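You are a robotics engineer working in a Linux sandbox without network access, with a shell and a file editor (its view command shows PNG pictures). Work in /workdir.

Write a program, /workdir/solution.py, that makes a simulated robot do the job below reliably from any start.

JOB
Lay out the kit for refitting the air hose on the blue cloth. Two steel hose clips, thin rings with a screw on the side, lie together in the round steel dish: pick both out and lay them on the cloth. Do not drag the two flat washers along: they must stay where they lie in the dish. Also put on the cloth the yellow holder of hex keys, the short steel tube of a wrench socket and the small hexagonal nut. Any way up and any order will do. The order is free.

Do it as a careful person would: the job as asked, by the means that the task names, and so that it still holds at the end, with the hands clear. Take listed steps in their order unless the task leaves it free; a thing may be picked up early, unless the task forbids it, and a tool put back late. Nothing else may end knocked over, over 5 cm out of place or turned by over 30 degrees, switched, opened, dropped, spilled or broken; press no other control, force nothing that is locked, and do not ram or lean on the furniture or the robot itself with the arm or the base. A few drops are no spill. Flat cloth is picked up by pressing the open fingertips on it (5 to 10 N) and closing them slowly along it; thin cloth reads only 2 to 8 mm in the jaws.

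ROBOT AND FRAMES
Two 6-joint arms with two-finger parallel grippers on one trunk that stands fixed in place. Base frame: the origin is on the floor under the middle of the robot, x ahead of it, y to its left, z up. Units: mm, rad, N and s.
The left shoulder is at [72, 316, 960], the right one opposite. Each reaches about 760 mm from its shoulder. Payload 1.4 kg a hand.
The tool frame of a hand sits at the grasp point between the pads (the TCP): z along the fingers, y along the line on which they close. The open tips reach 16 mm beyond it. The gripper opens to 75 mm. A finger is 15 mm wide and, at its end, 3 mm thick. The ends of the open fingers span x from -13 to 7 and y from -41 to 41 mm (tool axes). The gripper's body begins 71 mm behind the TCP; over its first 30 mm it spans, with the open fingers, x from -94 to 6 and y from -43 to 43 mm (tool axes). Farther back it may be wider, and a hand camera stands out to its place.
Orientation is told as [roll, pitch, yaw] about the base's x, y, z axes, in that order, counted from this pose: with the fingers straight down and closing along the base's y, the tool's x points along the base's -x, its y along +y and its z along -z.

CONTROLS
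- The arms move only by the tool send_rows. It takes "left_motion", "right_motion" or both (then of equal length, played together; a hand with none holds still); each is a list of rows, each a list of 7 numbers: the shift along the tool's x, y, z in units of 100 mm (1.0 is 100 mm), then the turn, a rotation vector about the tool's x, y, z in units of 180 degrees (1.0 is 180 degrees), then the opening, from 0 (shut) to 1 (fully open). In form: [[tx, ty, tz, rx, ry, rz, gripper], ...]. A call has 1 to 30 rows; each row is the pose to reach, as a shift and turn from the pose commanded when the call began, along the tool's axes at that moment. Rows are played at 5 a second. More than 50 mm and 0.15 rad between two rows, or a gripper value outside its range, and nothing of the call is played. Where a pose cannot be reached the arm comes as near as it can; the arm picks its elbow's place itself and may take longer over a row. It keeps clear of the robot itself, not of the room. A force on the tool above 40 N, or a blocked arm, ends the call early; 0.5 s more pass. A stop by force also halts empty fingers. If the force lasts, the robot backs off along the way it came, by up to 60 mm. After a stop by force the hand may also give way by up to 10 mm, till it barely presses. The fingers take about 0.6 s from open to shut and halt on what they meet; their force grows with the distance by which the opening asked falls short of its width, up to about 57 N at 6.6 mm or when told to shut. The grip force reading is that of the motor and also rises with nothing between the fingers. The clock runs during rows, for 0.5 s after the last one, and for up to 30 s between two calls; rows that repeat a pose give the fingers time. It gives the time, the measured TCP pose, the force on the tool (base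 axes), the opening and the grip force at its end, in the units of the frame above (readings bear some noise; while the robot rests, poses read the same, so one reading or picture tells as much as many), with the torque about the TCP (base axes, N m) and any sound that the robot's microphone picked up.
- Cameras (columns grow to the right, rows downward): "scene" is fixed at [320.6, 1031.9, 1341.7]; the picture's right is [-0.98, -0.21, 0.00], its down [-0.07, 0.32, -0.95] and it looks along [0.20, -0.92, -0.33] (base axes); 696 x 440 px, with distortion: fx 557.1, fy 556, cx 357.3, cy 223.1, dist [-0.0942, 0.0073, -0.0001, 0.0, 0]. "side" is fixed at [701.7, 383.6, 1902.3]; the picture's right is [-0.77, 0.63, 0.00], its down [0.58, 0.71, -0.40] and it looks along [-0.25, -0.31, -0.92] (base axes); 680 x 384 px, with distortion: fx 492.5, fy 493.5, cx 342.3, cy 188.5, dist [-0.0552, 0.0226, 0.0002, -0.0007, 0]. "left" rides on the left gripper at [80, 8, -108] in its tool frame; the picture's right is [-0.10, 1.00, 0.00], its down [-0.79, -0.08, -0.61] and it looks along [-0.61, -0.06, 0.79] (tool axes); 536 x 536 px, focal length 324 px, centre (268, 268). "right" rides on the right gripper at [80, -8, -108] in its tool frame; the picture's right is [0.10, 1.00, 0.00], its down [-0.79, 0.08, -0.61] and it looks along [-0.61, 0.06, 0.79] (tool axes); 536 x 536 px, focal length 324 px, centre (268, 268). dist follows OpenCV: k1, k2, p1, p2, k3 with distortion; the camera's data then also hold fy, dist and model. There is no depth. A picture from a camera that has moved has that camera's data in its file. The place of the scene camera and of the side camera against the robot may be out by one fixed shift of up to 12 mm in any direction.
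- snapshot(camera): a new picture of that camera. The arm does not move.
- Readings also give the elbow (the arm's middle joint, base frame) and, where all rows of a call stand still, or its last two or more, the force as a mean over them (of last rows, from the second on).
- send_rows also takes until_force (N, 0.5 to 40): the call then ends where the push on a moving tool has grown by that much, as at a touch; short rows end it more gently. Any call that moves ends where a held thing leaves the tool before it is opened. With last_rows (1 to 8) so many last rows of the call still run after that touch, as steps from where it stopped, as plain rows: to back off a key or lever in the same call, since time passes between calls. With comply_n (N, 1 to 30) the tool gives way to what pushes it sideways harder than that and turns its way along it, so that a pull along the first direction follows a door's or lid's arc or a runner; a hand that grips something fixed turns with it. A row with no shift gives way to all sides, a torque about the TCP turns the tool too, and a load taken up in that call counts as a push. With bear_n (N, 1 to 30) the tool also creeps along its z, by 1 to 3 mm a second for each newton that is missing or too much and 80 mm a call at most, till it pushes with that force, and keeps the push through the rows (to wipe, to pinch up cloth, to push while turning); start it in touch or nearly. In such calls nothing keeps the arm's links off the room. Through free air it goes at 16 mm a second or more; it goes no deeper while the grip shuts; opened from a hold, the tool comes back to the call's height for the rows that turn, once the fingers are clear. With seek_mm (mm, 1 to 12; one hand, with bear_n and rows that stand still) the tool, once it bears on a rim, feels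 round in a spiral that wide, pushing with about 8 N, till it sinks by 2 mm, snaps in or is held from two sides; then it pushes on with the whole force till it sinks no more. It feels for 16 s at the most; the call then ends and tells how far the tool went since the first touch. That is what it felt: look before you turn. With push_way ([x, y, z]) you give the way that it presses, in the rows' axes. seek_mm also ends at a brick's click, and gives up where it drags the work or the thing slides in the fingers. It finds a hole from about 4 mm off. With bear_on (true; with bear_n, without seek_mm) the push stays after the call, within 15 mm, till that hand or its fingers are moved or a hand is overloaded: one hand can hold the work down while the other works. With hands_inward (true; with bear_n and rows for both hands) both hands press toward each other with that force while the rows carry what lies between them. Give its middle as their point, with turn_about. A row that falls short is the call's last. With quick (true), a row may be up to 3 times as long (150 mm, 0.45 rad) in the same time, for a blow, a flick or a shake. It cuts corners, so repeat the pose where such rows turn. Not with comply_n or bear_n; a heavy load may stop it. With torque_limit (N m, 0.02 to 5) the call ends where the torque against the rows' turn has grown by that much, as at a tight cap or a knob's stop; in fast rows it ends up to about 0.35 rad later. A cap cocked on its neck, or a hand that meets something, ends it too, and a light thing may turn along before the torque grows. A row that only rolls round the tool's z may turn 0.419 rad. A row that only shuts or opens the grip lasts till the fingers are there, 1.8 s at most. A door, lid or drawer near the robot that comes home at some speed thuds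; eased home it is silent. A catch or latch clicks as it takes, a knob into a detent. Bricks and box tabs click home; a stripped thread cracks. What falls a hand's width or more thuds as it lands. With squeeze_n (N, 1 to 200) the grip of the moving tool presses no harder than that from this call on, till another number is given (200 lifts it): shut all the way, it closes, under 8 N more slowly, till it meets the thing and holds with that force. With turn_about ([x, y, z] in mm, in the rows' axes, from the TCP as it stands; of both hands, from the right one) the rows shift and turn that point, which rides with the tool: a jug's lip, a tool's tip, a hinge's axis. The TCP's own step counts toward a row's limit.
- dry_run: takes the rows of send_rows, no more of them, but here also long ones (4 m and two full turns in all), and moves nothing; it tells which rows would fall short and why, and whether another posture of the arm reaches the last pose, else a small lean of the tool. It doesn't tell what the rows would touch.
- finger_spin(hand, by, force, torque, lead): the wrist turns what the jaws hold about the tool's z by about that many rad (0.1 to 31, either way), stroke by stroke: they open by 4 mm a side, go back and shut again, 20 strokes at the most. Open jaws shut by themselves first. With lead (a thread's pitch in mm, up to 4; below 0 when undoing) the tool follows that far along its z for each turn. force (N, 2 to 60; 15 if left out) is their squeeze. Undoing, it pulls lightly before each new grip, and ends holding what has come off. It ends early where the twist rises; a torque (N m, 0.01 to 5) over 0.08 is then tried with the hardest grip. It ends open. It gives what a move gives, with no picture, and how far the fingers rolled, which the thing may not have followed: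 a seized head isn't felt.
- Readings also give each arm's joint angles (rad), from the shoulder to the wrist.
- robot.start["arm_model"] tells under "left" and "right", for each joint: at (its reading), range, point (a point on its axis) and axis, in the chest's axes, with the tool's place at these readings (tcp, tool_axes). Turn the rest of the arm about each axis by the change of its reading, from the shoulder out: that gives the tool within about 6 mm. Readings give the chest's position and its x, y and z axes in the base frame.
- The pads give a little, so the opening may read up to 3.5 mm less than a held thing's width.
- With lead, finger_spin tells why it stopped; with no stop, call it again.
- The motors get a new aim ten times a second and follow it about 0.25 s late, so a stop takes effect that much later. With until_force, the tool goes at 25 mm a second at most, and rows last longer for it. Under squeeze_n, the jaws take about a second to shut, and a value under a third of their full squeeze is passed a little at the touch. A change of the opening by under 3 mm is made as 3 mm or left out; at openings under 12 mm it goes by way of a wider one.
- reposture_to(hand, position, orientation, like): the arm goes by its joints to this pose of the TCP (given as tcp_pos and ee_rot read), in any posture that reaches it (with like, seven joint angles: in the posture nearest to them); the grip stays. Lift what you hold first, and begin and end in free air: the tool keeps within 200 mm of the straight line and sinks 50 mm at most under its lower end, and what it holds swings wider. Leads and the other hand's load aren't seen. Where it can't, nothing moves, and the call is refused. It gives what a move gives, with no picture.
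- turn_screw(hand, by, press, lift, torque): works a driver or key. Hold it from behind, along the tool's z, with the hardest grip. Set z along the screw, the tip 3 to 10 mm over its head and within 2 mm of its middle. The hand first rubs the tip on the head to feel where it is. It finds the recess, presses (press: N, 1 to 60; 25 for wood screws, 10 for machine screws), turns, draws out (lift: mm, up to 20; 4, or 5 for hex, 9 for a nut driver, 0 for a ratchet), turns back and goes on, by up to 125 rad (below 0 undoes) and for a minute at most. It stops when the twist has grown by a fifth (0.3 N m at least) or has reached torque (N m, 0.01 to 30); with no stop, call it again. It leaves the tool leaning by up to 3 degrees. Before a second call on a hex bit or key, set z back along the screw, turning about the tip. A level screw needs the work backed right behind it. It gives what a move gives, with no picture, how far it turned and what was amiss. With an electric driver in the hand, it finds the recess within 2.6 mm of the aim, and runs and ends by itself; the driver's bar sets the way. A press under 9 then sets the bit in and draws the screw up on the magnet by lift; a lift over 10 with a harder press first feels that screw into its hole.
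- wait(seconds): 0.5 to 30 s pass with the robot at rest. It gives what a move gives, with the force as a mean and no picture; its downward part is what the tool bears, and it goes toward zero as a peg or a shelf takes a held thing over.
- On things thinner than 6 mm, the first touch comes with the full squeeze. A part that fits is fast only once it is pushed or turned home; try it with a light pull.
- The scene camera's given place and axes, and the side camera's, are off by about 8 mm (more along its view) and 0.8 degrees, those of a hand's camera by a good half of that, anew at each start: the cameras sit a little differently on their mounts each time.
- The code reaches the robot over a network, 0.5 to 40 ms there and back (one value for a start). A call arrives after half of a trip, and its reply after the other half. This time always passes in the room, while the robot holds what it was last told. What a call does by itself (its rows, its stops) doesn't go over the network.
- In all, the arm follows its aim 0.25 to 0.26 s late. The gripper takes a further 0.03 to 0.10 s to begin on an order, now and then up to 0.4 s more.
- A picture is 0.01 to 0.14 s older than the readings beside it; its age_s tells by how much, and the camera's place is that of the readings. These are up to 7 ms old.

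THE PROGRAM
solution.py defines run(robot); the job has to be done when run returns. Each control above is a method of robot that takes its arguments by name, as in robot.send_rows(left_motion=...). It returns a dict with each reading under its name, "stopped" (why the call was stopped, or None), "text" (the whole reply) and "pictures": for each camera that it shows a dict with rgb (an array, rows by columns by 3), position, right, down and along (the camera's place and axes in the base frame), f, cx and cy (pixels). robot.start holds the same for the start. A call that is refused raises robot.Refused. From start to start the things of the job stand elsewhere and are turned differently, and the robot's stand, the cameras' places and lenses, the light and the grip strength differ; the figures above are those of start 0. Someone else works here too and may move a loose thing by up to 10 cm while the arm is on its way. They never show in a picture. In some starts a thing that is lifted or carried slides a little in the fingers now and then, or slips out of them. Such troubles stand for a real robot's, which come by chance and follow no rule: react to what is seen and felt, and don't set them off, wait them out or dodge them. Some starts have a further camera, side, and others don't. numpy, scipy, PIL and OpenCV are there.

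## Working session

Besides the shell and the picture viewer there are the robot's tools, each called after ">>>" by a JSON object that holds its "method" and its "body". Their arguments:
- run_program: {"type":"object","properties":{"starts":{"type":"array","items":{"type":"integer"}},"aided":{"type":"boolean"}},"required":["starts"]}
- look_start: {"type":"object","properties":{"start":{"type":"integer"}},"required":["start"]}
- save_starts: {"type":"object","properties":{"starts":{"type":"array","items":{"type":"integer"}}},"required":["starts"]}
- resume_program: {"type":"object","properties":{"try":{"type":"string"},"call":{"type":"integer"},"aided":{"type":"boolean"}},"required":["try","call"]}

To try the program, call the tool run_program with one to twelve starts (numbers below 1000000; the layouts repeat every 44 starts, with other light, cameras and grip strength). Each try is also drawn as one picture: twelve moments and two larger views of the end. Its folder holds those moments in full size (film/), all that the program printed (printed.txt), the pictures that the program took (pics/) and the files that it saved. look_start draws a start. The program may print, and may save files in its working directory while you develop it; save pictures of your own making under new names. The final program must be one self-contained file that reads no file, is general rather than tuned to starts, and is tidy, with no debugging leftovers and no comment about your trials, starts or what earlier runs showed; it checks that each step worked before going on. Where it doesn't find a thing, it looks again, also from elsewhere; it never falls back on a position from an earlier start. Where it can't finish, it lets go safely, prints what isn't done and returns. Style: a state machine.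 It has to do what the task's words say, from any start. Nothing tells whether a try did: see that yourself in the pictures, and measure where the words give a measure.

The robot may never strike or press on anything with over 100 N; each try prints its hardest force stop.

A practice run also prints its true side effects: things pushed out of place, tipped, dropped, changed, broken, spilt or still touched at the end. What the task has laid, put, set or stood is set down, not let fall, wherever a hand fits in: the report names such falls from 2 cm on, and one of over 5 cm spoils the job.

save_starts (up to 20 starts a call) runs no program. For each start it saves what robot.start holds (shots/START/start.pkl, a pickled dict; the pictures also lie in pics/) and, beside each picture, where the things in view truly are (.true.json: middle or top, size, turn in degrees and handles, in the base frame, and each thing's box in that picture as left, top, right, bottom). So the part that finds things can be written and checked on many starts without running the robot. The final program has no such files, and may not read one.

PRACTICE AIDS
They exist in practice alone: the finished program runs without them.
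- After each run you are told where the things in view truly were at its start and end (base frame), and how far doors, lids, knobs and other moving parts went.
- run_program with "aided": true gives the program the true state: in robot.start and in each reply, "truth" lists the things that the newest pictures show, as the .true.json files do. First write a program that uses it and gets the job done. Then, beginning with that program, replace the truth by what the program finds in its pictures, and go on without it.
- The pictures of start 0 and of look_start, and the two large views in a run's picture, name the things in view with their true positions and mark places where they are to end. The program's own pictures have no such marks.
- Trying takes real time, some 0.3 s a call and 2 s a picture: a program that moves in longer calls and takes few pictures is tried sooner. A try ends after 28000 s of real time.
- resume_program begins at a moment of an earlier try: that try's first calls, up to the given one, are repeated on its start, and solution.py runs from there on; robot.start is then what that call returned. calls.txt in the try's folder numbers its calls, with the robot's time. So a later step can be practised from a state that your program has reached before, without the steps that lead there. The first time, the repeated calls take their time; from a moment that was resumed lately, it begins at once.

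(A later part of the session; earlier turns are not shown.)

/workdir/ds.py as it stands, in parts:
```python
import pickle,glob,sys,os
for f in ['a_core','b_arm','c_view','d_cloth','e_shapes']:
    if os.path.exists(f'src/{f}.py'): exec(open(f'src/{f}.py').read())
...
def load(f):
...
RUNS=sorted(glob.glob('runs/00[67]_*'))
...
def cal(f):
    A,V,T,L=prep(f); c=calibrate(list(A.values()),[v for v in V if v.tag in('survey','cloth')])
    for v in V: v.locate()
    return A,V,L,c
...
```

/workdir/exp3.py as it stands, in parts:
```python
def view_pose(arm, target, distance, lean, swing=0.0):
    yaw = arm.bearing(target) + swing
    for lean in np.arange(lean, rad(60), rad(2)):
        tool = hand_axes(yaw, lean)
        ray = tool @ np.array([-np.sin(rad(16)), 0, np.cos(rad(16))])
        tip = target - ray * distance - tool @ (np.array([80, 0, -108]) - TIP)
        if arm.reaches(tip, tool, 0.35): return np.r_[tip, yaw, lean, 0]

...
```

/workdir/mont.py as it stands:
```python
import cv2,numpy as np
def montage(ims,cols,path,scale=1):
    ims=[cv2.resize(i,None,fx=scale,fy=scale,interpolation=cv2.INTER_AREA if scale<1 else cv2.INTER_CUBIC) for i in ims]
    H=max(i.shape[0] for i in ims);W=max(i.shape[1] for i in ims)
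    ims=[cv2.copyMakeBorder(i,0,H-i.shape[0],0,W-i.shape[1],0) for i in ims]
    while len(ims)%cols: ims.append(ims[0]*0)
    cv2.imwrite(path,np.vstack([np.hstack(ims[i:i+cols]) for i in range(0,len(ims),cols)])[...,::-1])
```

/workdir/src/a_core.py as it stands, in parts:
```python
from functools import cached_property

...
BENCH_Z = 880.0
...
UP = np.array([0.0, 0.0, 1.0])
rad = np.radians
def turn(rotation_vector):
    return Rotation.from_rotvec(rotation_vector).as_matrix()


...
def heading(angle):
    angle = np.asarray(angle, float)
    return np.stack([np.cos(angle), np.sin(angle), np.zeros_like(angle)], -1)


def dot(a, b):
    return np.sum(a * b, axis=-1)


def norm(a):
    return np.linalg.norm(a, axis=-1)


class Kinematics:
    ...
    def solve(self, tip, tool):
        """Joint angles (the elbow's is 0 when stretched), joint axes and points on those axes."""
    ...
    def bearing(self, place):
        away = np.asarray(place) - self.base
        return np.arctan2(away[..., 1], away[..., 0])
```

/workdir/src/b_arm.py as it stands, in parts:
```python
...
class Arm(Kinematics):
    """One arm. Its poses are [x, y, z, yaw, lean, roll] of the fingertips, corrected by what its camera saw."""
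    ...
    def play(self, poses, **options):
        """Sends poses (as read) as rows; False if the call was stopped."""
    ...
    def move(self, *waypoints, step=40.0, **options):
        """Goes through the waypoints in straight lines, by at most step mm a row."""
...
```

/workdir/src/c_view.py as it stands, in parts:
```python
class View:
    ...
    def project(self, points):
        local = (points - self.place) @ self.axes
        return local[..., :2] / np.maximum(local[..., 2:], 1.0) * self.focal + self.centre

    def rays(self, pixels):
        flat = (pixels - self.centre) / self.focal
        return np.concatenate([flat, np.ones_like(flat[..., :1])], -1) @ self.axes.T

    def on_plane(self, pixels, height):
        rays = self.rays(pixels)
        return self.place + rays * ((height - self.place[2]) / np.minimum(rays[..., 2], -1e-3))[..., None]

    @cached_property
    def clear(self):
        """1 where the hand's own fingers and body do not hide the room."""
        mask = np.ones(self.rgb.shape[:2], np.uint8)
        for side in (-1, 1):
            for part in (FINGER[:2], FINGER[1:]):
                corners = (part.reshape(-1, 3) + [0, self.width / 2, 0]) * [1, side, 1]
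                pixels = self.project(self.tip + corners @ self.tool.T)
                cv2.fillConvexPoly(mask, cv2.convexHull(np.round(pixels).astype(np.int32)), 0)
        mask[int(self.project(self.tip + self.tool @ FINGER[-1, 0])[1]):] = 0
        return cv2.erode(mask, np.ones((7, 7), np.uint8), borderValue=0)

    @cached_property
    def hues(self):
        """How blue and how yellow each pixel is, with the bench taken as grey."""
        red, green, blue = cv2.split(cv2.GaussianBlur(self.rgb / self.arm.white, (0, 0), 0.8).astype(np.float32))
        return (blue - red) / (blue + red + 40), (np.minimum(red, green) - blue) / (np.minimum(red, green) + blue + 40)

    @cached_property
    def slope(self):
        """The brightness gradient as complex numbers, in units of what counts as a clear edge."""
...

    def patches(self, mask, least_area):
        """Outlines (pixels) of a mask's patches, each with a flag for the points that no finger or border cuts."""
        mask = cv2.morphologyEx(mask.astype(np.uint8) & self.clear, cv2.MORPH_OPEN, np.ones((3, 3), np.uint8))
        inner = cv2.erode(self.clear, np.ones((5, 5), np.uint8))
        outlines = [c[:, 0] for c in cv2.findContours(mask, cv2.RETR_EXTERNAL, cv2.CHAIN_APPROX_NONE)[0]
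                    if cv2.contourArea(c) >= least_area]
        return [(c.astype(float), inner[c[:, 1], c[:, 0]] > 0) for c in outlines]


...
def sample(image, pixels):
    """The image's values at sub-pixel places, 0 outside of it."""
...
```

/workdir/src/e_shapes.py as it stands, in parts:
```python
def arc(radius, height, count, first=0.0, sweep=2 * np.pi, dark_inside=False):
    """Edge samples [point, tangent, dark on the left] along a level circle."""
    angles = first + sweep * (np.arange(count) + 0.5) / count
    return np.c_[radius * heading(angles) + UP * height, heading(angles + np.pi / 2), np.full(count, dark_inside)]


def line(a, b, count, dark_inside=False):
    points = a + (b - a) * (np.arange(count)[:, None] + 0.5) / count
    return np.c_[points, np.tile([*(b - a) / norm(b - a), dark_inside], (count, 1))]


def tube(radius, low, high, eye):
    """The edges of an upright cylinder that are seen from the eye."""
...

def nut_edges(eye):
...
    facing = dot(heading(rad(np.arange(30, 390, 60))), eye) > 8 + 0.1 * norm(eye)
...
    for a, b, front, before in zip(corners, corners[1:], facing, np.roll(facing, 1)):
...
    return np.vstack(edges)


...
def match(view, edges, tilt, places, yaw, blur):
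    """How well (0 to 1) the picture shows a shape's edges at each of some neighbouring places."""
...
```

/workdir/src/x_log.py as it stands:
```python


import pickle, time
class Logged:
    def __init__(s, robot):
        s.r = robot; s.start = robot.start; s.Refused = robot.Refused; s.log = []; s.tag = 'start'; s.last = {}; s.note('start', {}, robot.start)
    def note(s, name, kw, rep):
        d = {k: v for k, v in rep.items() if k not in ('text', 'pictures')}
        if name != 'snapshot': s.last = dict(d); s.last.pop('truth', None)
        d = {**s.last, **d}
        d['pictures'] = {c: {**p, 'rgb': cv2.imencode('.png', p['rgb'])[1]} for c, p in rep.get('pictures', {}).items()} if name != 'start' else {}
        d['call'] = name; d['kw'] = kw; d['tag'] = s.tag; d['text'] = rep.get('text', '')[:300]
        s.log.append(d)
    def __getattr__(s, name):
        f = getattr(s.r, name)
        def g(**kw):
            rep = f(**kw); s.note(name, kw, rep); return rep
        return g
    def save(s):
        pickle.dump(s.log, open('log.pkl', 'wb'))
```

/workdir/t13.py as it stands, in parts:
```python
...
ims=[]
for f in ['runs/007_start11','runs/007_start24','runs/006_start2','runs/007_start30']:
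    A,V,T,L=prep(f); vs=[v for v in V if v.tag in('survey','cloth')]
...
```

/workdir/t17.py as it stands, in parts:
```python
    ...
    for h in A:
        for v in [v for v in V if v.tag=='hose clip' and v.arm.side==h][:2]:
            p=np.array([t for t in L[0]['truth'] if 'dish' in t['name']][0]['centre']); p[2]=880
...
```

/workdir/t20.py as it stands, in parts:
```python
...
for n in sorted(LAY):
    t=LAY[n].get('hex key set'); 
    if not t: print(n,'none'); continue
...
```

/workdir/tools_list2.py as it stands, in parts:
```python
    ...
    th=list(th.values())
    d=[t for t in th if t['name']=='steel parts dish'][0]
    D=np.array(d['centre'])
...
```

```bash
cd /workdir; python3 - <<'E'
s=open('src/e_shapes.py').read()
s=s[:s.index('def nut_edges')]+'''def match(view, edges, axes, places, blur):
    """How well (0 to 1) the picture shows a shape's edges at each of some neighbouring places."""
    middle = places.mean(0)
    samples = edges((view.place - middle) @ axes)
    points = samples[:, :3] @ axes.T
    ahead = points + 0.1 * samples[:, 3:6] @ axes.T
    normals = (view.project(middle + ahead) - view.project(middle + points)) @ [1j, -1]
    normals /= np.abs(normals) + 1e-9
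    weights = np.where(samples[:, 6:] > 0, np.c_[0 * normals, normals], np.c_[normals**2, 0 * normals])
    pixels = view.project(places[:, None] + points)
    found = sample(view.edges(blur), pixels).reshape(len(places), -1) @ weights.view(float).ravel()
    return found / np.maximum(sample(view.clear, pixels).sum(1), 0.7 * len(samples))


def steps(reach, step):
    return np.arange(-round(reach / step), round(reach / step) + 1) * step


def grid(centre, reach, step):
    return centre + np.stack(np.meshgrid(steps(reach, step), steps(reach, step), [0.0]), -1).reshape(-1, 3)


def search(view, edges, tilt, place, reach, yaws, depth):
    """Best score, place and yaw of a shape within reach of a place, and within depth along the line of sight."""
    distance = norm(place - view.place)
    pixel, stretch = distance / view.focal, distance / norm(edges(view.place - place)[:, :3]).max()
    step = max(1.5 * pixel, reach / 12)
    while True:
        sight = (place - view.place) / norm(place - view.place)
        places = np.vstack([grid(place + sight * along, reach, step) for along in steps(depth, step * stretch)])
        blur = 2.5 if step > 2.5 * pixel else 1.3 if step > 0.9 * pixel else 0.7
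        scores = np.array([match(view, edges, turn(UP * yaw) @ tilt, places, blur) for yaw in yaws])
        k, n = np.unravel_index(scores.argmax(), scores.shape)
        if step < 0.4 * pixel:
            return scores[k, n], places[n], yaws[k]
        if len(yaws) > 1:
            yaws = yaws[k] + (yaws[1] - yaws[0]) * np.array([-0.5, 0, 0.5])
        place, reach, depth, step = places[n], step, min(depth, step * stretch), step / 2
'''
open('src/e_shapes.py','w').write(s)

s=open('src/c_view.py').read()
s=s.replace('''    def patches(self''','''    @cached_property
    def busy(self):
        """How rich in edges the surroundings of each pixel are, 0 to 1."""
        strength = np.abs(self.slope)**2
        return cv2.GaussianBlur(strength / (strength + 4), (0, 0), 5)

    @cached_property
    def spots(self):
        """Pixels at which something stands out from the bench."""
        peaks = (self.busy == cv2.dilate(self.busy, np.ones((15, 15)))) & (self.busy > 0.04)
        return np.argwhere(peaks)[:, ::-1].astype(float)

    def patches(self''')
open('src/c_view.py','w').write(s)
E
cat > src/f_things.py <<'E'


STANDING, LYING = np.eye(3), turn([0, np.pi / 2, 0])
ANY_YAW = rad(np.arange(0, 360, 10))
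Rest = namedtuple("Rest", "tilt middle yaws")
Wall = namedtuple("Wall", "a b inner outer top")


class Thing:
    """A thing as last seen: its middle, its yaw, the side it rests on and how well the picture matched."""
    name, rests, radius = "", (), 0.0
    sure, opening, held_width = 0.5, 0.0, (0.0, 0.0)
    rolls = (0.0,)

    def __init__(self, score, place, yaw, rest):
        self.score, self.place, self.yaw, self.rest = score, np.array(place, float), yaw, rest

    @classmethod
    def find(cls, view, foot, reach, depth=0.0, rests=None):
        """The best match near a point of the surface that the thing would rest on."""
        return max((cls(*search(view, cls.edges, rest.tilt, foot + UP * rest.middle, reach, rest.yaws, depth), rest)
                    for rest in rests or cls.rests), key=lambda thing: thing.score)

    @property
    def foot(self):
        return self.place - UP * self.rest.middle

    @property
    def top(self):
        return self.place[2] + self.rest.middle

    @property
    def upright(self):
        return self.rest is self.rests[0]

    def moved(self, shift, spin=0.0):
        return type(self)(self.score, self.place + shift, self.yaw + spin, self.rest)

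    def walls(self):
        """The room it takes: from inner to outer around the line from a to b, up to top."""
        return [Wall(self.place, self.place, -np.inf, self.radius, self.top)]

    def outline(self):
        """Points all round its foot."""
        points = np.vstack([end + heading(ANY_YAW[::3]) * wall.outer for wall in self.walls() for end in wall[:2]])
        points[:, 2] = self.foot[2]
        return points

    def grips(self):
        """Ways to take it: the point between the fingers (from its middle), the hand's yaw and a cost."""
        return [(np.zeros(3), self.yaw + yaw, 0.0) for yaw in self.grip_yaws()]


class Nut(Thing):
    name, radius = "hexagonal nut", 10.0
    rests = (Rest(STANDING, 4.0, rad([0, 20, 40])),
             Rest(LYING @ turn(UP * rad(30)), 8.3, rad(np.arange(0, 360, 20))))
    sure, opening, held_width = 0.52, 42.0, (3.0, 22.0)

    @staticmethod
    def edges(eye):
        corners = heading(rad(np.arange(0, 420, 60))) * 9.6
        facing = dot(heading(rad(np.arange(30, 390, 60))), eye) > 8 + 0.1 * norm(eye)
        edges = [arc(4, 3.9 * np.sign(eye[2]), 14, dark_inside=eye[2] > 0)]
        for a, b, front, before in zip(corners, corners[1:], facing, np.roll(facing, 1)):
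            edges += [line(a + UP * z, b + UP * z, 4) for z in (-3.3, 3.3) if front or z * eye[2] > 0]
            edges += [line(a - UP * 3.3, a + UP * 3.3, 2)] * bool(front or before)
        return np.vstack(edges)

    def grip_yaws(self):
        return ANY_YAW[::6] if self.upright else ANY_YAW[::9]


class Socket(Thing):
    name, radius = "wrench socket", 14.0
    rests = (Rest(STANDING, 14.0, (0.0,)), Rest(LYING, 9.1, rad(np.arange(0, 360, 15))))
    sure, opening, held_width = 0.46, 44.0, (12.0, 32.0)

    @staticmethod
    def edges(eye):
        groove = arc(9.1, -4.1, 8, np.arctan2(eye[1], eye[0]) - 1.2, 2.4)
        mouth = [arc(6.6, 14, 14, dark_inside=True)] if eye[2] > 14 else []
        return np.vstack([tube(9.1, -14.1, 13.4, eye), groove, *mouth])

    def walls(self):
        along = heading(self.yaw) * (0 if self.upright else 7)
        return [Wall(self.place - along, self.place + along, -np.inf, 10.0, self.top)]

    def grip_yaws(self):
        return ANY_YAW if self.upright else ANY_YAW[::9]


class Clip(Thing):
    """Its middle is the ring's, and its yaw points to the screw."""
    name, radius, ring = "hose clip", 29.0, 20.1
    rests = (Rest(STANDING, 6.0, (0.0,)),)
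    sure, opening, held_width = 0.4, 17.0, (-2.0, 14.0)

    @classmethod
    def edges(cls, eye):
        return np.vstack([arc(cls.ring, 4.5, 44), arc(cls.ring, -5, 30)])

    @staticmethod
    def screw_edges(eye):
        section = ((23, 6), (26, 5.5), (28, 3), (28.3, -1), (28, -5.3)) if eye[0] > 0 else ((21, 6), (24, 6), (27, 5))
        along = [line(np.array([x, -7.0, z]), np.array([x, 7.0, z]), 5) for x, z in section]
        ends = [line(np.array([22.0, y, 5.0]), np.array([27.0, y, 5.0]), 4) for y in (-8, 8)]
        return np.vstack(along + ends)

    @classmethod
    def find(cls, view, foot, reach, depth=0.0, rests=None):
        clip = super().find(view, foot, reach, depth)
        clip.yaw = max(ANY_YAW, key=lambda yaw: match(view, cls.screw_edges, turn(UP * yaw), clip.place[None], 1.3)[0])
        return clip

    def walls(self):
        screw, along = self.place + heading(self.yaw) * 24, heading(self.yaw + np.pi / 2) * 11
        return [Wall(self.place, self.place, self.ring - 1, self.ring + 1, self.top),
                Wall(screw - along, screw + along, -np.inf, 5.0, self.top)]

    def grips(self):
        """The ring's wall is pinched, with one finger inside."""
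        return [(heading(yaw + side) * (self.ring - 1), yaw, 0.0) for yaw in ANY_YAW for side in (-np.pi / 2, np.pi / 2)]


class Washer(Thing):
    name, radius = "washer", 12.0
    rests = (Rest(STANDING, 1.5, (0.0,)),)
    sure = 0.48

    @staticmethod
    def edges(eye):
        return np.vstack([arc(11.8, 1.3, 24), arc(6.2, 1.3, 14)])


class Dish(Thing):
    name, radius, floor_radius, floor_height = "steel dish", 76.0, 62.7, 14.0
    rests = (Rest(STANDING, 21.0, (0.0,)),)
    sure = 0.45

    @classmethod
    def edges(cls, eye):
        far_side = np.arctan2(eye[1], eye[0]) + rad(65)
        return np.vstack([arc(74, 20, 72), arc(cls.floor_radius, cls.floor_height - 21, 48, far_side, rad(230))])

    def walls(self):
        return [Wall(self.place, self.place, self.floor_radius + 3 * k, self.radius, self.top - 9 * (2 - k)) for k in range(3)]


class Holder(Thing):
    name, radius = "holder of hex keys", 55.0
    rests = (Rest(STANDING, 14.0, ()), Rest(turn([np.pi / 2, 0, 0]), 18.0, ()))
    sure, opening, held_width = 0.5, 66.0, (22.0, 56.0)
    rolls = rad([0, -10, 10, -18, 18, -25, 25, -32, 32])
    corners = np.array([[x, y, z] for x in (-52, 52) for y in (-18, 18) for z in (-13.5, 13.5)])

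    @classmethod
    def find(cls, view, foot, reach, depth=0.0, rests=None):
        """Fits a box to the yellow near that point: both must reach equally far in every direction of the picture."""
        patches = [(outline, free) for outline, free in view.patches(view.hues[1] > 0.16, 30)
                   if norm(view.on_plane(outline.mean(0), foot[2] + 14) - foot) < reach + cls.radius]
        if not patches:
            return cls(0.0, foot, 0.0, cls.rests[0])
        pixels, free = (np.concatenate(part) for part in zip(*patches))
        ways = heading(ANY_YAW)[:, :2].T
        extent = (pixels @ ways).max(0)
        whole = ~((pixels[~free] @ ways) > extent - 3).any(0)
        sight = view.rays(pixels.mean(0)) / norm(view.rays(pixels.mean(0)))

        def fitted(rest, yaw):
            def holder(x):
                place = view.on_plane(pixels.mean(0), foot[2] + rest.middle) + [x[0], x[1], 0] + sight * x[3] * depth
                return cls(0.0, place, x[2], rest)

            def misfit(x):
                box = holder(x).place + cls.corners @ (turn(UP * x[2]) @ rest.tilt).T
                beyond = (view.project(box) @ ways).max(0) - extent - 0.5
                return np.where(whole, beyond, np.minimum(beyond, 0))

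            x = least_squares(lambda x: np.r_[misfit(x), 3 * x[3]], [0, 0, yaw, 0], loss="soft_l1", max_nfev=30).x
            found = holder(x)
            miss = np.abs(misfit(x)).mean() * norm(found.place - view.place) / view.focal
            found.score = min(1.0, whole.mean() / 0.6) / (1 + miss / 2)
            return found

        return max((fitted(rest, yaw) for rest in rests or cls.rests for yaw in rad([0, 45, 90, 135])),
                   key=lambda thing: thing.score + 0.08 * thing.upright)

    def walls(self):
        along = heading(self.yaw) * 40
        return [Wall(self.place - along, self.place + along, -np.inf, 18.5 if self.upright else 15.0, self.top)]

    def grips(self):
        return [(heading(self.yaw) * along, self.yaw + half + rad(skew), abs(along) / 20 + abs(skew) / 4)
                for along in (0, -15, 15) for half in (0, np.pi) for skew in (0, -8, 8, -16, 16)]
E
sed -i 's/^from functools import cached_property/from collections import namedtuple\nfrom functools import cached_property/' src/a_core.py
sed -i "s/'e_shapes'\]/'e_shapes','f_things','g_plan','h_job']/" ds.py
cat > t21.py <<'E'
from ds import *
import time
ims=[]
for f in RUNS:
    A,V,L,c=cal(f)
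    for h in A:
        line_=''
        for k,v in enumerate([v for v in V if v.tag in('hex key set','survey') and v.arm.side==h]):
            ts=[t for t in v.truth if t['name']=='hex key set']
            if not ts: continue
            p=np.array(ts[0]['centre']); t=time.time()
            if norm(p-v.place)>480: continue
            o=Holder.find(v,p-UP*14,40,10)
            if o.score: line_+=' |%s %.2f %s %.0f%s'%(v.tag[0],o.score,(o.place-p).round().astype(int),(np.degrees(o.yaw)-ts[0]['yaw']+90)%180-90,'' if o.upright else ' SIDE')
        if line_: print(f[9:],h[0],line_)
    for h in A:
        line_=''
        for v in [v for v in V if v.tag=='hose clip' and v.arm.side==h][:2]:
            p=np.array([t for t in L[0]['truth'] if 'dish' in t['name']][0]['centre']); p[2]=880
            d=Dish.find(v,p,30,30); line_+=' | dish %.2f %s'%(d.score,(d.foot-p).round())
            for y in(-20,22):
                o=Clip.find(v,d.foot+[4,y,14],12); line_+=' %.2f %.0f'%(o.score,np.degrees(o.yaw))
        if line_: print('     ',h[0],line_)
E
time python3 t21.py
```

```text
start0 l  |s 0.86 [13 -1 -3] 0
start0 r  |s 0.84 [ 17   6 -11] -0 |s 0.86 [ 5  4 -4] 0 |h 0.90 [ 8  1 -5] 0 |h 0.67 [ 9 -4 -4] 1 |h 0.66 [ 5 -2 -2] -1
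      l  | dish 0.67 [-2.  5.  1.] 0.57 180 0.63 180 | dish 0.66 [-2.  5.  1.] 0.61 180 0.66 180
start2 r  |s 0.83 [  6 -13 -23] 1 |s 0.83 [ -5 -13  -9] -1 |s 0.69 [-10  -8  -3] -1 |h 0.90 [-9 -8 -4] -1 |h 0.88 [-9 -7 -3] -1 |h 0.89 [-9 -7 -3] -0
      l  | dish 0.72 [-7. -3. -3.] 0.54 90 0.61 180 | dish 0.74 [-7. -3. -3.] 0.55 180 0.67 180
      r  | dish 0.67 [-1. -7.  2.] 0.57 180 0.55 70 | dish 0.65 [-6. -6.  6.] 0.55 180 0.58 70
start4 r  |s 0.73 [ 19 -13 -13] -1 |s 0.80 [ 17 -17 -10] -1 |s 0.75 [ 13 -12  -8] -1 |h 0.87 [  9 -14  -4] -1 |h 0.85 [  7 -15  -3] -1 |h 0.86 [  7 -14  -2] -1
      l  | dish 0.75 [13. -5.  1.] 0.53 180 0.55 180 | dish 0.76 [14. -7.  2.] 0.60 180 0.62 180
start11 l  |s 0.48 [ 36 -32 -25] 1
start11 r  |s 0.78 [18 -7  7] 0 |s 0.65 [10  8  8] 1 |h 0.78 [10  2 20] -0 |h 0.80 [13  6 27] 0 |h 0.80 [13  7 34] 2
      l  | dish 0.68 [-1. -1. -4.] 0.49 180 0.53 180 | dish 0.71 [-3. -3.  2.] 0.56 180 0.60 180
start12 l  |s 0.75 [ 9  8 -2] 3
start12 r  |s 0.50 [ 14  12 -10] 0 |s 0.57 [ 15  17 -15] 3 |h 0.84 [ 8  7 -7] 2
      l  | dish 0.69 [-6.  8.  2.] 0.51 90 0.60 180 | dish 0.71 [-6.  9.  2.] 0.54 180 0.61 180
start24 r  |s 0.63 [-17 -24  -4] -4 |s 0.55 [-20 -24   0] -1 |s 0.77 [-17 -27  -7] -2 |s 0.73 [-21 -23   1] -2 |h 0.84 [ -6 -28  25] -0 |h 0.82 [-16 -23   8] -2 |h 0.87 [-25 -19  -3] -2
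      l  | dish 0.70 [ -6. -14.   1.] 0.53 180 0.62 180 | dish 0.68 [ -5. -13.  -0.] 0.54 180 0.65 180
      r  | dish 0.64 [  0. -13.  17.] 0.45 180 0.49 80 | dish 0.64 [ -5. -14.   4.] 0.44 20 0.43 90
start25 r  |s 0.09 [ -4 -27 -26] -15 |s 0.86 [  3 -10  -7] 0 |s 0.66 [-3 -9 -2] -1 |h 0.86 [ -2 -10  -1] -0 |h 0.85 [ -3 -11  -1] -0 |h 0.87 [ -2 -11   0] -0
      l  | dish 0.75 [ 0. -5.  1.] 0.57 180 0.57 180 | dish 0.73 [ 1. -3.  0.] 0.60 180 0.62 180
start3 r  |s 0.71 [ 16  -5 -10] -0 |s 0.79 [14 -9 -8] -0 |s 0.06 [ 70 -28 -10] 78 |h 0.83 [10 -4 -1] -0 |h 0.82 [11 -2  0] 0 |h 0.83 [10 -3  1] -0
      l  | dish 0.75 [ 5. -2. -0.] 0.59 180 0.60 180 | dish 0.78 [ 6. -1.  0.] 0.63 180 0.65 180
      r  | dish 0.71 [ 7. -1.  6.] 0.61 180 0.55 180 | dish 0.70 [ 8. -3.  5.] 0.56 180 0.59 180
start30 l  |s 0.67 [ 17 -12  -1] -4 |s 0.84 [20 -6 -5] -0 |s 0.37 [ 35 -24 -22] -10 |h 0.87 [15 -6 -4] -1 |h 0.87 [14 -3 -1] -0 |h 0.87 [14 -3  1] -0
start30 r  |s 0.78 [ 21   0 -10] -1 |h 0.85 [16 -4 -7] -1 |h 0.93 [14 -7 -4] 0 |h 0.85 [16 -6 -2] -1
      l  | dish 0.72 [13. -2.  5.] 0.51 90 0.53 180 | dish 0.73 [14. -3.  4.] 0.52 180 0.54 330
start39 r  |s 0.86 [14  0 -9] -0 |h 0.90 [ 6 -6 -3] -0
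      l  | dish 0.66 [ 1.  1. -1.] 0.58 180 0.59 180 | dish 0.66 [ 0.  1. -0.] 0.62 180 0.65 180
start5 l  |s 0.87 [  9 -11   0] 0
start5 r  |s 0.79 [10  6 -9] 1 |s 0.60 [ 18   4 -19] 1 |s 0.69 [ 4  0 -6] 2 |h 0.87 [ 4  0 -6] 0 |h 0.85 [ 3 -1 -6] 0 |h 0.86 [ 3 -1 -5] 0
      l  | dish 0.64 [-2.  4. -1.] 0.55 180 0.53 180 | dish 0.68 [-2.  4.  1.] 0.57 180 0.58 180
start7 l  |s 0.79 [ 17 -16  -7] -1
start7 r  |s 0.71 [ 17   0 -10] -1 |s 0.74 [ 27  -2 -22] -2 |s 0.36 [-15  -1   4] -1 SIDE |s 0.69 [12 -2 -9] 1 |h 0.76 [ 8 -4 -4] -2 |h 0.80 [ 7 -2 -3] -1 |h 0.81 [ 7 -2 -1] -1
      l  | dish 0.83 [9. 1. 0.] 0.61 180 0.56 180 | dish 0.87 [ 8.  0. -1.] 0.63 180 0.64 180
start8 r  |s 0.72 [13 -1 -9] 1 |s 0.66 [ 13  -9 -14] 0 |h 0.80 [ 7 -5 -1] 0 |h 0.80 [ 6 -4  0] -0 |h 0.86 [ 6 -4  1] 0
      r  | dish 0.68 [ 4. -2.  5.] 0.54 180 0.53 180 | dish 0.68 [ 4. -3.  6.] 0.59 40 0.57 180
real	0m19.764s
user	0m28.757s
sys	0m0.460s
```

```bash
cd /workdir; cat > t22.py <<'E'
from ds import *
for f in ['runs/007_start24','runs/007_start11','runs/006_start2']:
    A,V,L,c=cal(f); a=A['right']; print(f,a.errors[:3],np.degrees(a.errors[3:]))
    for v in V:
        if v.arm is not a or v.tag in('survey',): continue
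        name={'hose clip':'steel parts dish','cloth':'hex key set'}.get(v.tag,v.tag); cls={'steel parts dish':Dish,'hex key set':Holder,'nut':Nut,'socket':Socket}[name]
        ts=[t for t in L[0]['truth']+v.truth if t['name']==name]
        p=np.array(ts[-1]['centre']); p[2]=880
        o=cls.find(v,p,40,30,cls.rests[:1])
        print('%-8s'%v.tag[:8],'%.2f'%o.score,(o.foot-p).round(),'corr',(v.tip-v.read_tip).round(),'tip',v.read_tip.round(),'q',np.degrees(a.solve(v.read_tip,v.read_tool)[0]).round(),'mount',v.mount_place)
E
python3 t22.py; python3 - <<'E'
import pickle,glob
for f in glob.glob('/workdir/runs/005_start7/*.pkl'):
    L=pickle.load(open(f,'rb'))
    for l in L:
        if 'bear_n' in l.get('kw',{}): print({k:v for k,v in l.items() if k not in('pictures','truth','kw')}); break
E
```

```text
runs/007_start24 [ 4.5 -2.2 -1.9] [-2.9  1.4 -2.8  8.7 -1.4  1.4]
cloth    0.75 [-13. -30.  -5.] corr [-21. -24.  -9.] tip [ 505. -216. 1050.] q [11. 32. 29. 92.  0.  0.] mount [  72.5   -8.1 -123.5]
hose cli 0.64 [  0. -12.  17.] corr [ -8. -36. -14.] tip [516.  -2. 988.] q [33. 47. 22. 78. -2. -4.] mount [  74.    -8.2 -123.4]
hose cli 0.64 [ -5. -14.   4.] corr [ -5. -36. -17.] tip [549.  22. 972.] q [33. 49. 26. 66. -3. -4.] mount [  73.8   -8.7 -123.3]
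hose cli 0.61 [ -4. -15.   4.] corr [ -4. -36. -16.] tip [551.  24. 925.] q [33. 48. 38. 55. -3. -4.] mount [  73.4   -8.8 -123.6]
socket   0.57 [-28. -21.  -7.] corr [-11. -29.  -3.] tip [376. -82. 974.] q [ 34.  16.  69.  75.  -6. -16.] mount [  73.2   -8.7 -124. ]
socket   0.65 [-8. -8.  2.] corr [ -9. -30.  -4.] tip [389. -64. 954.] q [ 35.  20.  69.  71.  -6. -15.] mount [  73.5   -8.6 -123.7]
socket   0.63 [-8. -8.  3.] corr [ -9. -29.  -4.] tip [390. -63. 932.] q [ 35.  20.  74.  65.  -5. -15.] mount [  73.7   -8.7 -123.7]
hex key  0.84 [ -6. -28.  25.] corr [-30. -12.  -9.] tip [ 545. -436.  983.] q [-17.  45.  24.  87. -10. -24.] mount [  73.5   -8.1 -123.9]
hex key  0.82 [-16. -23.   8.] corr [-29. -14.  -9.] tip [ 569. -433.  950.] q [-16.  48.  27.  80. -10. -22.] mount [  73.9   -8.4 -123.4]
hex key  0.87 [-25. -19.  -3.] corr [-29. -14.  -9.] tip [ 571. -433.  924.] q [-16.  47.  35.  73. -10. -22.] mount [  72.7   -8.4 -124.1]
runs/007_start11 [-0.5  0.4 -0.9] [ 0.6 -5.5  4.1 -3.9  0.3  5.2]
cloth    0.09 [ 84.  22. -79.] corr [-5.  9. 33.] tip [ 496.   21. 1023.] q [36. 44. 21. 79.  0.  1.] mount [  73.5   -8.8 -124.2]
socket   0.55 [18.  3. 15.] corr [-5.  8. 22.] tip [373.  14. 963.] q [45. 32. 49. 81.  4. 13.] mount [  74.    -8.8 -123.5]
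socket   0.53 [ 7. -5. 16.] corr [-4.  9. 24.] tip [392.  25. 948.] q [45. 36. 47. 78.  4. 12.] mount [  74.1   -8.5 -124. ]
socket   0.59 [ 8. -4. 16.] corr [-4.  9. 24.] tip [393.  25. 925.] q [45. 35. 53. 72.  4. 12.] mount [  74.2   -8.7 -123.6]
hex key  0.78 [10.  2. 20.] corr [ 1. 11. 32.] tip [ 570. -111.  967.] q [23. 46. 29. 75. 12. 19.] mount [  73.3   -8.8 -123.8]
hex key  0.80 [13.  6. 27.] corr [ 2. 12. 36.] tip [ 615. -106.  949.] q [22. 52. 24. 67. 13. 18.] mount [  73.7   -9.  -123.4]
hex key  0.80 [13.  7. 34.] corr [ 2. 12. 36.] tip [ 617. -106.  924.] q [22. 50. 34. 59. 13. 18.] mount [  74.2   -9.  -123.5]
runs/006_start2 [ 0.4 -2.8  2.6] [-0.9  0.1  0.3  2.5 -1.4 -0.8]
cloth    0.00 [  0.   0. -14.] corr [-11.  -8.  -2.] tip [ 503. -217. 1050.] q [11. 33. 29. 93.  0.  0.] mount [  73.6   -7.7 -123.6]
hose cli 0.68 [-7. -6.  7.] corr [ -7. -13.  -4.] tip [503.   3. 978.] q [36. 41. 35. 71.  7. 11.] mount [  73.8   -8.  -123.8]
hose cli 0.65 [-6. -6.  6.] corr [ -6. -14.  -5.] tip [546.  24. 963.] q [35. 51. 23. 69.  8. 10.] mount [  73.8   -8.4 -123.7]
hose cli 0.62 [-6. -7.  6.] corr [ -6. -14.  -5.] tip [547.  23. 919.] q [35. 49. 35. 59.  8. 10.] mount [  73.8   -8.7 -123.4]
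nut      0.60 [ -8. -16.  20.] corr [ -5. -14.  -2.] tip [414.  80. 972.] q [ 45.  46.  25.  83. -13. -26.] mount [  74.    -8.4 -124. ]
nut      0.62 [ -8. -11.  17.] corr [ -4. -14.  -3.] tip [422. 113. 953.] q [ 46.  49.  26.  76. -14. -24.] mount [  74.4   -8.3 -123.9]
nut      0.70 [ -8. -10.  14.] corr [ -4. -15.  -3.] tip [423. 115. 900.] q [ 46.  48.  40.  64. -14. -24.] mount [  74.1   -8.4 -123.9]
socket   0.56 [-7. -5. -4.] corr [-12.  -5.  -1.] tip [ 427. -285.  969.] q [ 2. 13. 75. 73. -2. -5.] mount [  73.8   -8.7 -123.4]
socket   0.65 [-2. -4. -9.] corr [-12.  -6.  -2.] tip [ 451. -284.  954.] q [ 2. 15. 77. 66. -1. -4.] mount [  73.2   -8.4 -123.2]
socket   0.64 [-9. -6. -0.] corr [-12.  -6.  -2.] tip [ 451. -283.  929.] q [ 2. 15. 82. 60. -1. -4.] mount [  73.4   -8.6 -123.5]
hex key  0.90 [-9. -8. -4.] corr [-12.   1.  -1.] tip [ 410. -466.  975.] q [-26.  17.  68.  76.  -6. -19.] mount [  73.4   -8.6 -123.7]
hex key  0.88 [-9. -7. -3.] corr [-12.   0.  -2.] tip [ 435. -470.  953.] q [-25.  18.  72.  66.  -7. -19.] mount [  73.8   -8.3 -123.6]
hex key  0.89 [-9. -7. -3.] corr [-12.   0.  -2.] tip [ 435. -471.  931.] q [-26.  18.  77.  61.  -7. -19.] mount [  73.4   -8.1 -123.6]
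```

```bash
cd /workdir; cat > exp4.py <<'E'


def run(robot):
    robot = Logged(robot)
    A = {h: Arm(robot, h) for h in ('left', 'right')}
    T = robot.start['truth']; get = lambda n: [t for t in T if t['name'] == n]
    try:
        for h, a in A.items():
            s = 1 if h == 'left' else -1
            a.move(a.aim + [-8, 0, 110, 0, 0, 0], np.r_[a.base[:2] + heading(s * rad(40))[:2] * 270, 1040, s * rad(40), rad(15), 0])
        a = A['right']; C = np.array(get('shop cloth')[0]['centre']); yaw = a.bearing(C)
        for r, lean, azs in ((380, 20, (38, -2, -42)), (580, 32, (-35, -2, 30))):
            for az in azs:
                t = a.base + heading(-rad(az)) * r; t[2] = BENCH_Z
                robot.tag = 'survey'; a.move(view_pose(a, t, 330, rad(lean))); robot.snapshot(camera='right')
        P = np.r_[a.base[:2] + heading(yaw)[:2] * 450, 1020, yaw, rad(32), 0]
        a.move(P); tip, tool = a.command; _, axes, points = a.solve(tip, tool)
        def at(j, d):
            R = turn(axes[j] * rad(d)); return points[j] + R @ (tip - points[j]), R @ tool
        for j in range(6):
            for s in (1, -1):
                robot.tag = f'j{j+1}{s:+d}'
                a.play([at(j, s * d) for d in (3, 6, 9, 9, 6, 3, 0)]); robot.snapshot(camera='right')
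        for j in (2, 3):
            for d in (3, 6, 9, 6, 3, 0, -3, -6, -9, -6, -3, 0):
                robot.tag = f's{j+1}{d:+d}'; a.play([at(j, d)] * 2); robot.snapshot(camera='right')
        g = np.array([400., -280, 880]); P = lambda z: np.r_[g + UP * z, 0, rad(25), 0]
        robot.tag = 'go'; a.opening = 40; a.move(P(120), P(35))
        robot.tag = 'bear'; a.play([a.command] * 20, bear_n=3, push_way=list(a.command[1].T @ -UP)); print(a.reading['text'])
    finally:
        robot.save()
E
cat src/a_core.py src/b_arm.py src/x_log.py > solution.py; sed -n '1,/^def run/p' exp3.py | head -n -1 >> solution.py; cat exp4.py >> solution.py
```

```text
(no output)
```

>>> {"method": "run_program", "body": {"starts": [24,11,2], "aided": true}}

```text
start 24: the program ran to its end; ended at 72 s after 89 calls; force stops 0; side effects: none; picture: runs/008_start24/film.png
truly, at the start (base frame, mm): hose clip middle [550.0, -20.0, 900.0], turned -90.0 degrees; shop cloth middle [600.0, -200.0, 881.0], its own corners [[491.0, -112.0, 881.0], [513.0, -309.0, 881.0], [710.0, -289.0, 883.0], [689.0, -90.0, 881.0]], 100% lying open; hose clip middle [550.0, 22.0, 900.0], turned -90.0 degrees; nut middle [516.0, 110.0, 884.0], turned -137.0 degrees; socket middle [392.0, -66.0, 894.0], turned 21.0 degrees; hex key set middle [574.0, -435.0, 894.0], turned -79.0 degrees; washer middle [590.0, 0.0, 895.0], turned -90.0 degrees; washer middle [510.0, -10.0, 895.0], turned -90.0 degrees; steel parts dish middle [550.0, 0.0, 901.0], turned -90.0 degrees; data key middle [681.0, 300.0, 907.0], slid to -0.0 (shut 0.0, open 2.0); erase key middle [711.0, 283.0, 907.0], slid to -0.0 (shut 0.0, open 2.0); read key middle [711.0, 317.0, 907.0], slid to -0.0 (shut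 0.0, open 2.0); fault code reader middle [723.0, 300.0, 891.0], turned -90.0 degrees
truly, at the end (base frame, mm): hose clip middle [550.0, -20.0, 900.0], turned -90.0 degrees; shop cloth middle [600.0, -200.0, 881.0], its own corners [[491.0, -112.0, 881.0], [513.0, -309.0, 881.0], [710.0, -289.0, 883.0], [689.0, -90.0, 881.0]], 100% lying open; hose clip middle [550.0, 22.0, 900.0], turned -90.0 degrees; nut middle [516.0, 110.0, 884.0], turned -137.0 degrees; socket middle [392.0, -66.0, 894.0], turned 21.0 degrees; hex key set middle [574.0, -435.0, 894.0], turned -79.0 degrees; washer middle [590.0, 0.0, 895.0], turned -90.0 degrees; washer middle [510.0, -10.0, 895.0], turned -90.0 degrees; steel parts dish middle [550.0, 0.0, 901.0], turned -90.0 degrees; cross-head screwdriver middle [642.0, -568.0, 893.0], turned -82.0 degrees
truly, parts that move: data key slides from 0 (shut) to 2 (open) mm: -0 at the start, -0 to -0 on the way, -0 at the end; erase key slides from 0 (shut) to 2 (open) mm: -0 at the start, -0 to -0 on the way, -0 at the end; read key slides from 0 (shut) to 2 (open) mm: -0 at the start, -0 to -0 on the way, -0 at the end
t: 71.8
left_tcp_pos: [266.0, 475.4, 1057.5]
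left_ee_rot: [0.003, -0.257, 0.695]
left_contact_force: [-0.8, 0.3, 0.6]
left_mean force: [-0.06, -0.34, -0.07]
left_wrist_torque: [0.01, 0.07, -0.02]
left_grip_width: 75.0
left_gripper_force: 0.0
left_joint angles: [-0.703, -0.031, 0.0, 1.531, 1.384, 1.571, -0.009]
left_elbow: [69.0, 308.0, 1224.0]
right_tcp_pos: [398.5, -278.8, 908.4]
right_ee_rot: [0.004, -0.443, 0.008]
right_contact_force: [0.6, 0.6, 6.8]
right_mean force: [-0.02, 0.39, 5.1]
right_wrist_torque: [-0.13, 0.23, 0.02]
right_grip_width: 39.9
right_gripper_force: 0.1
right_joint angles: [0.066, 0.063, 0.0, 2.068, 0.569, 1.592, 0.052]
right_elbow: [96.2, -298.2, 1223.0]
right joints allow a turn about the tool's z of: [2.094, -2.094]
chest position: [-0.2, -0.1, 960.1]
chest axes: [[1.0, 0.0, 0.0001], [0.0, 1.0, -0.0001], [-0.0001, 0.0001, 1.0]]

start 11: the program ran to its end; ended at 73 s after 89 calls; force stops 0; side effects: none; picture: runs/008_start11/film.png
truly, at the start (base frame, mm): hose clip middle [550.0, 280.0, 900.0], turned -90.0 degrees; shop cloth middle [600.0, 100.0, 881.0], its own corners [[491.0, 188.0, 881.0], [513.0, -9.0, 881.0], [710.0, 11.0, 883.0], [689.0, 210.0, 881.0]], 100% lying open; hose clip middle [550.0, 322.0, 900.0], turned -90.0 degrees; nut middle [385.0, 192.0, 884.0], turned 129.0 degrees; socket middle [395.0, 26.0, 894.0], turned 165.0 degrees; hex key set middle [623.0, -106.0, 894.0], turned 132.0 degrees; washer middle [590.0, 300.0, 895.0], turned -90.0 degrees; washer middle [510.0, 290.0, 895.0], turned -90.0 degrees; cross-head screwdriver middle [642.0, -268.0, 893.0], turned -82.0 degrees; steel parts dish middle [550.0, 300.0, 901.0], turned -90.0 degrees; lid middle [530.0, -220.0, 537.0], turned -80.0 degrees; data key middle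 [681.0, 600.0, 907.0], slid to -0.0 (shut 0.0, open 2.0); torch middle [720.0, -280.0, 902.0], turned -78.0 degrees; erase key middle [711.0, 583.0, 907.0], slid to -0.0 (shut 0.0, open 2.0); read key middle [711.0, 617.0, 907.0], slid to -0.0 (shut 0.0, open 2.0)
truly, at the end (base frame, mm): hose clip middle [550.0, 280.0, 900.0], turned -90.0 degrees; shop cloth middle [600.0, 100.0, 881.0], its own corners [[491.0, 188.0, 881.0], [513.0, -9.0, 881.0], [710.0, 11.0, 883.0], [689.0, 210.0, 881.0]], 100% lying open; hose clip middle [550.0, 322.0, 900.0], turned -90.0 degrees; nut middle [385.0, 192.0, 884.0], turned 129.0 degrees; socket middle [395.0, 26.0, 894.0], turned 165.0 degrees; hex key set middle [623.0, -106.0, 894.0], turned 132.0 degrees; washer middle [590.0, 300.0, 895.0], turned -90.0 degrees; washer middle [510.0, 290.0, 895.0], turned -90.0 degrees; cross-head screwdriver middle [642.0, -268.0, 893.0], turned -82.0 degrees; torch middle [720.0, -280.0, 902.0], turned -78.0 degrees; steel parts dish middle [550.0, 300.0, 901.0], turned -90.0 degrees; pliers middle [838.0, -200.0, 888.0], turned 80.0 degrees
truly, parts that move: data key slides from 0 (shut) to 2 (open) mm: -0 at the start, -0 to -0 on the way, -0 at the end; erase key slides from 0 (shut) to 2 (open) mm: -0 at the start, -0 to -0 on the way, -0 at the end; read key slides from 0 (shut) to 2 (open) mm: -0 at the start, -0 to -0 on the way, -0 at the end
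t: 73.1
left_tcp_pos: [266.5, 473.5, 1055.6]
left_ee_rot: [-0.005, -0.255, 0.694]
left_contact_force: [0.8, 0.7, 0.2]
left_mean force: [0.57, 1.06, 0.63]
left_wrist_torque: [-0.02, 0.03, -0.03]
left_grip_width: 75.0
left_gripper_force: 0.0
left_joint angles: [-0.7, -0.033, 0.0, 1.541, 1.379, 1.564, -0.007]
left_elbow: [69.1, 307.0, 1224.0]
right_tcp_pos: [400.0, -280.2, 889.9]
right_ee_rot: [-0.004, -0.445, -0.002]
right_contact_force: [-0.9, -0.1, 5.6]
right_mean force: [0.23, 0.49, 4.09]
right_wrist_torque: [-0.04, -0.01, -0.09]
right_grip_width: 40.0
right_gripper_force: 0.0
right_joint angles: [0.066, 0.091, 0.0, 2.115, 0.49, 1.604, 0.061]
right_elbow: [104.0, -297.1, 1222.9]
right joints allow a turn about the tool's z of: [2.094, -2.094]
chest position: [-0.3, 0.2, 960.1]
chest axes: [[1.0, 0.0, 0.0002], [0.0, 1.0, -0.0001], [-0.0002, 0.0001, 1.0]]

start 2: the program ran to its end; ended at 73 s after 89 calls; force stops 0; side effects: none; picture: runs/008_start2/film.png
truly, at the start (base frame, mm): hose clip middle [550.0, -20.0, 900.0], turned -90.0 degrees; shop cloth middle [600.0, -200.0, 881.0], its own corners [[491.0, -112.0, 881.0], [513.0, -309.0, 881.0], [710.0, -289.0, 883.0], [689.0, -90.0, 881.0]], 100% lying open; hose clip middle [550.0, 22.0, 900.0], turned -90.0 degrees; nut middle [424.0, 115.0, 884.0], turned -96.0 degrees; socket middle [453.0, -283.0, 894.0], turned 36.0 degrees; hex key set middle [438.0, -468.0, 894.0], turned 10.0 degrees; washer middle [590.0, 0.0, 895.0], turned -90.0 degrees; washer middle [510.0, -10.0, 895.0], turned -90.0 degrees; steel parts dish middle [550.0, 0.0, 901.0], turned -90.0 degrees; data key middle [681.0, 300.0, 907.0], slid to -0.0 (shut 0.0, open 2.0); erase key middle [711.0, 283.0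, 907.0], slid to -0.0 (shut 0.0, open 2.0); fault code reader middle [723.0, 300.0, 891.0], turned -90.0 degrees
truly, at the end (base frame, mm): hose clip middle [550.0, -20.0, 900.0], turned -90.0 degrees; shop cloth middle [600.0, -200.0, 881.0], its own corners [[491.0, -112.0, 881.0], [513.0, -309.0, 881.0], [710.0, -289.0, 883.0], [689.0, -90.0, 881.0]], 100% lying open; hose clip middle [550.0, 22.0, 900.0], turned -90.0 degrees; nut middle [424.0, 115.0, 884.0], turned -96.0 degrees; socket middle [453.0, -283.0, 894.0], turned 36.0 degrees; hex key set middle [438.0, -468.0, 894.0], turned 10.0 degrees; washer middle [590.0, 0.0, 895.0], turned -90.0 degrees; washer middle [510.0, -10.0, 895.0], turned -90.0 degrees; steel parts dish middle [550.0, 0.0, 901.0], turned -90.0 degrees; cross-head screwdriver middle [642.0, -568.0, 893.0], turned -82.0 degrees
truly, parts that move: data key slides from 0 (shut) to 2 (open) mm: -0 at the start, -0 to -0 on the way, -0 at the end; erase key slides from 0 (shut) to 2 (open) mm: -0 at the start, -0 to -0 on the way, -0 at the end
t: 73.2
left_tcp_pos: [266.6, 474.7, 1058.9]
left_ee_rot: [0.005, -0.264, 0.698]
left_contact_force: [0.3, -0.6, -0.6]
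left_mean force: [-0.71, -0.81, -0.66]
left_wrist_torque: [0.0, 0.01, -0.02]
left_grip_width: 75.0
left_gripper_force: 0.1
left_joint angles: [-0.698, -0.035, 0.0, 1.529, 1.384, 1.576, 0.0]
left_elbow: [68.1, 307.1, 1223.9]
right_tcp_pos: [399.5, -278.3, 901.4]
right_ee_rot: [0.005, -0.443, 0.0]
right_contact_force: [-0.3, 0.2, 5.9]
right_mean force: [0.01, 0.37, 4.52]
right_wrist_torque: [-0.1, 0.16, 0.01]
right_grip_width: 40.0
right_gripper_force: 0.0
right_joint angles: [0.068, 0.073, 0.0, 2.084, 0.539, 1.595, 0.061]
right_elbow: [99.0, -297.1, 1222.8]
right joints allow a turn about the tool's z of: [2.094, -2.094]
chest position: [-0.3, 0.2, 959.9]
chest axes: [[1.0, 0.0, 0.0001], [0.0, 1.0, -0.0001], [-0.0001, 0.0001, 1.0]]
```

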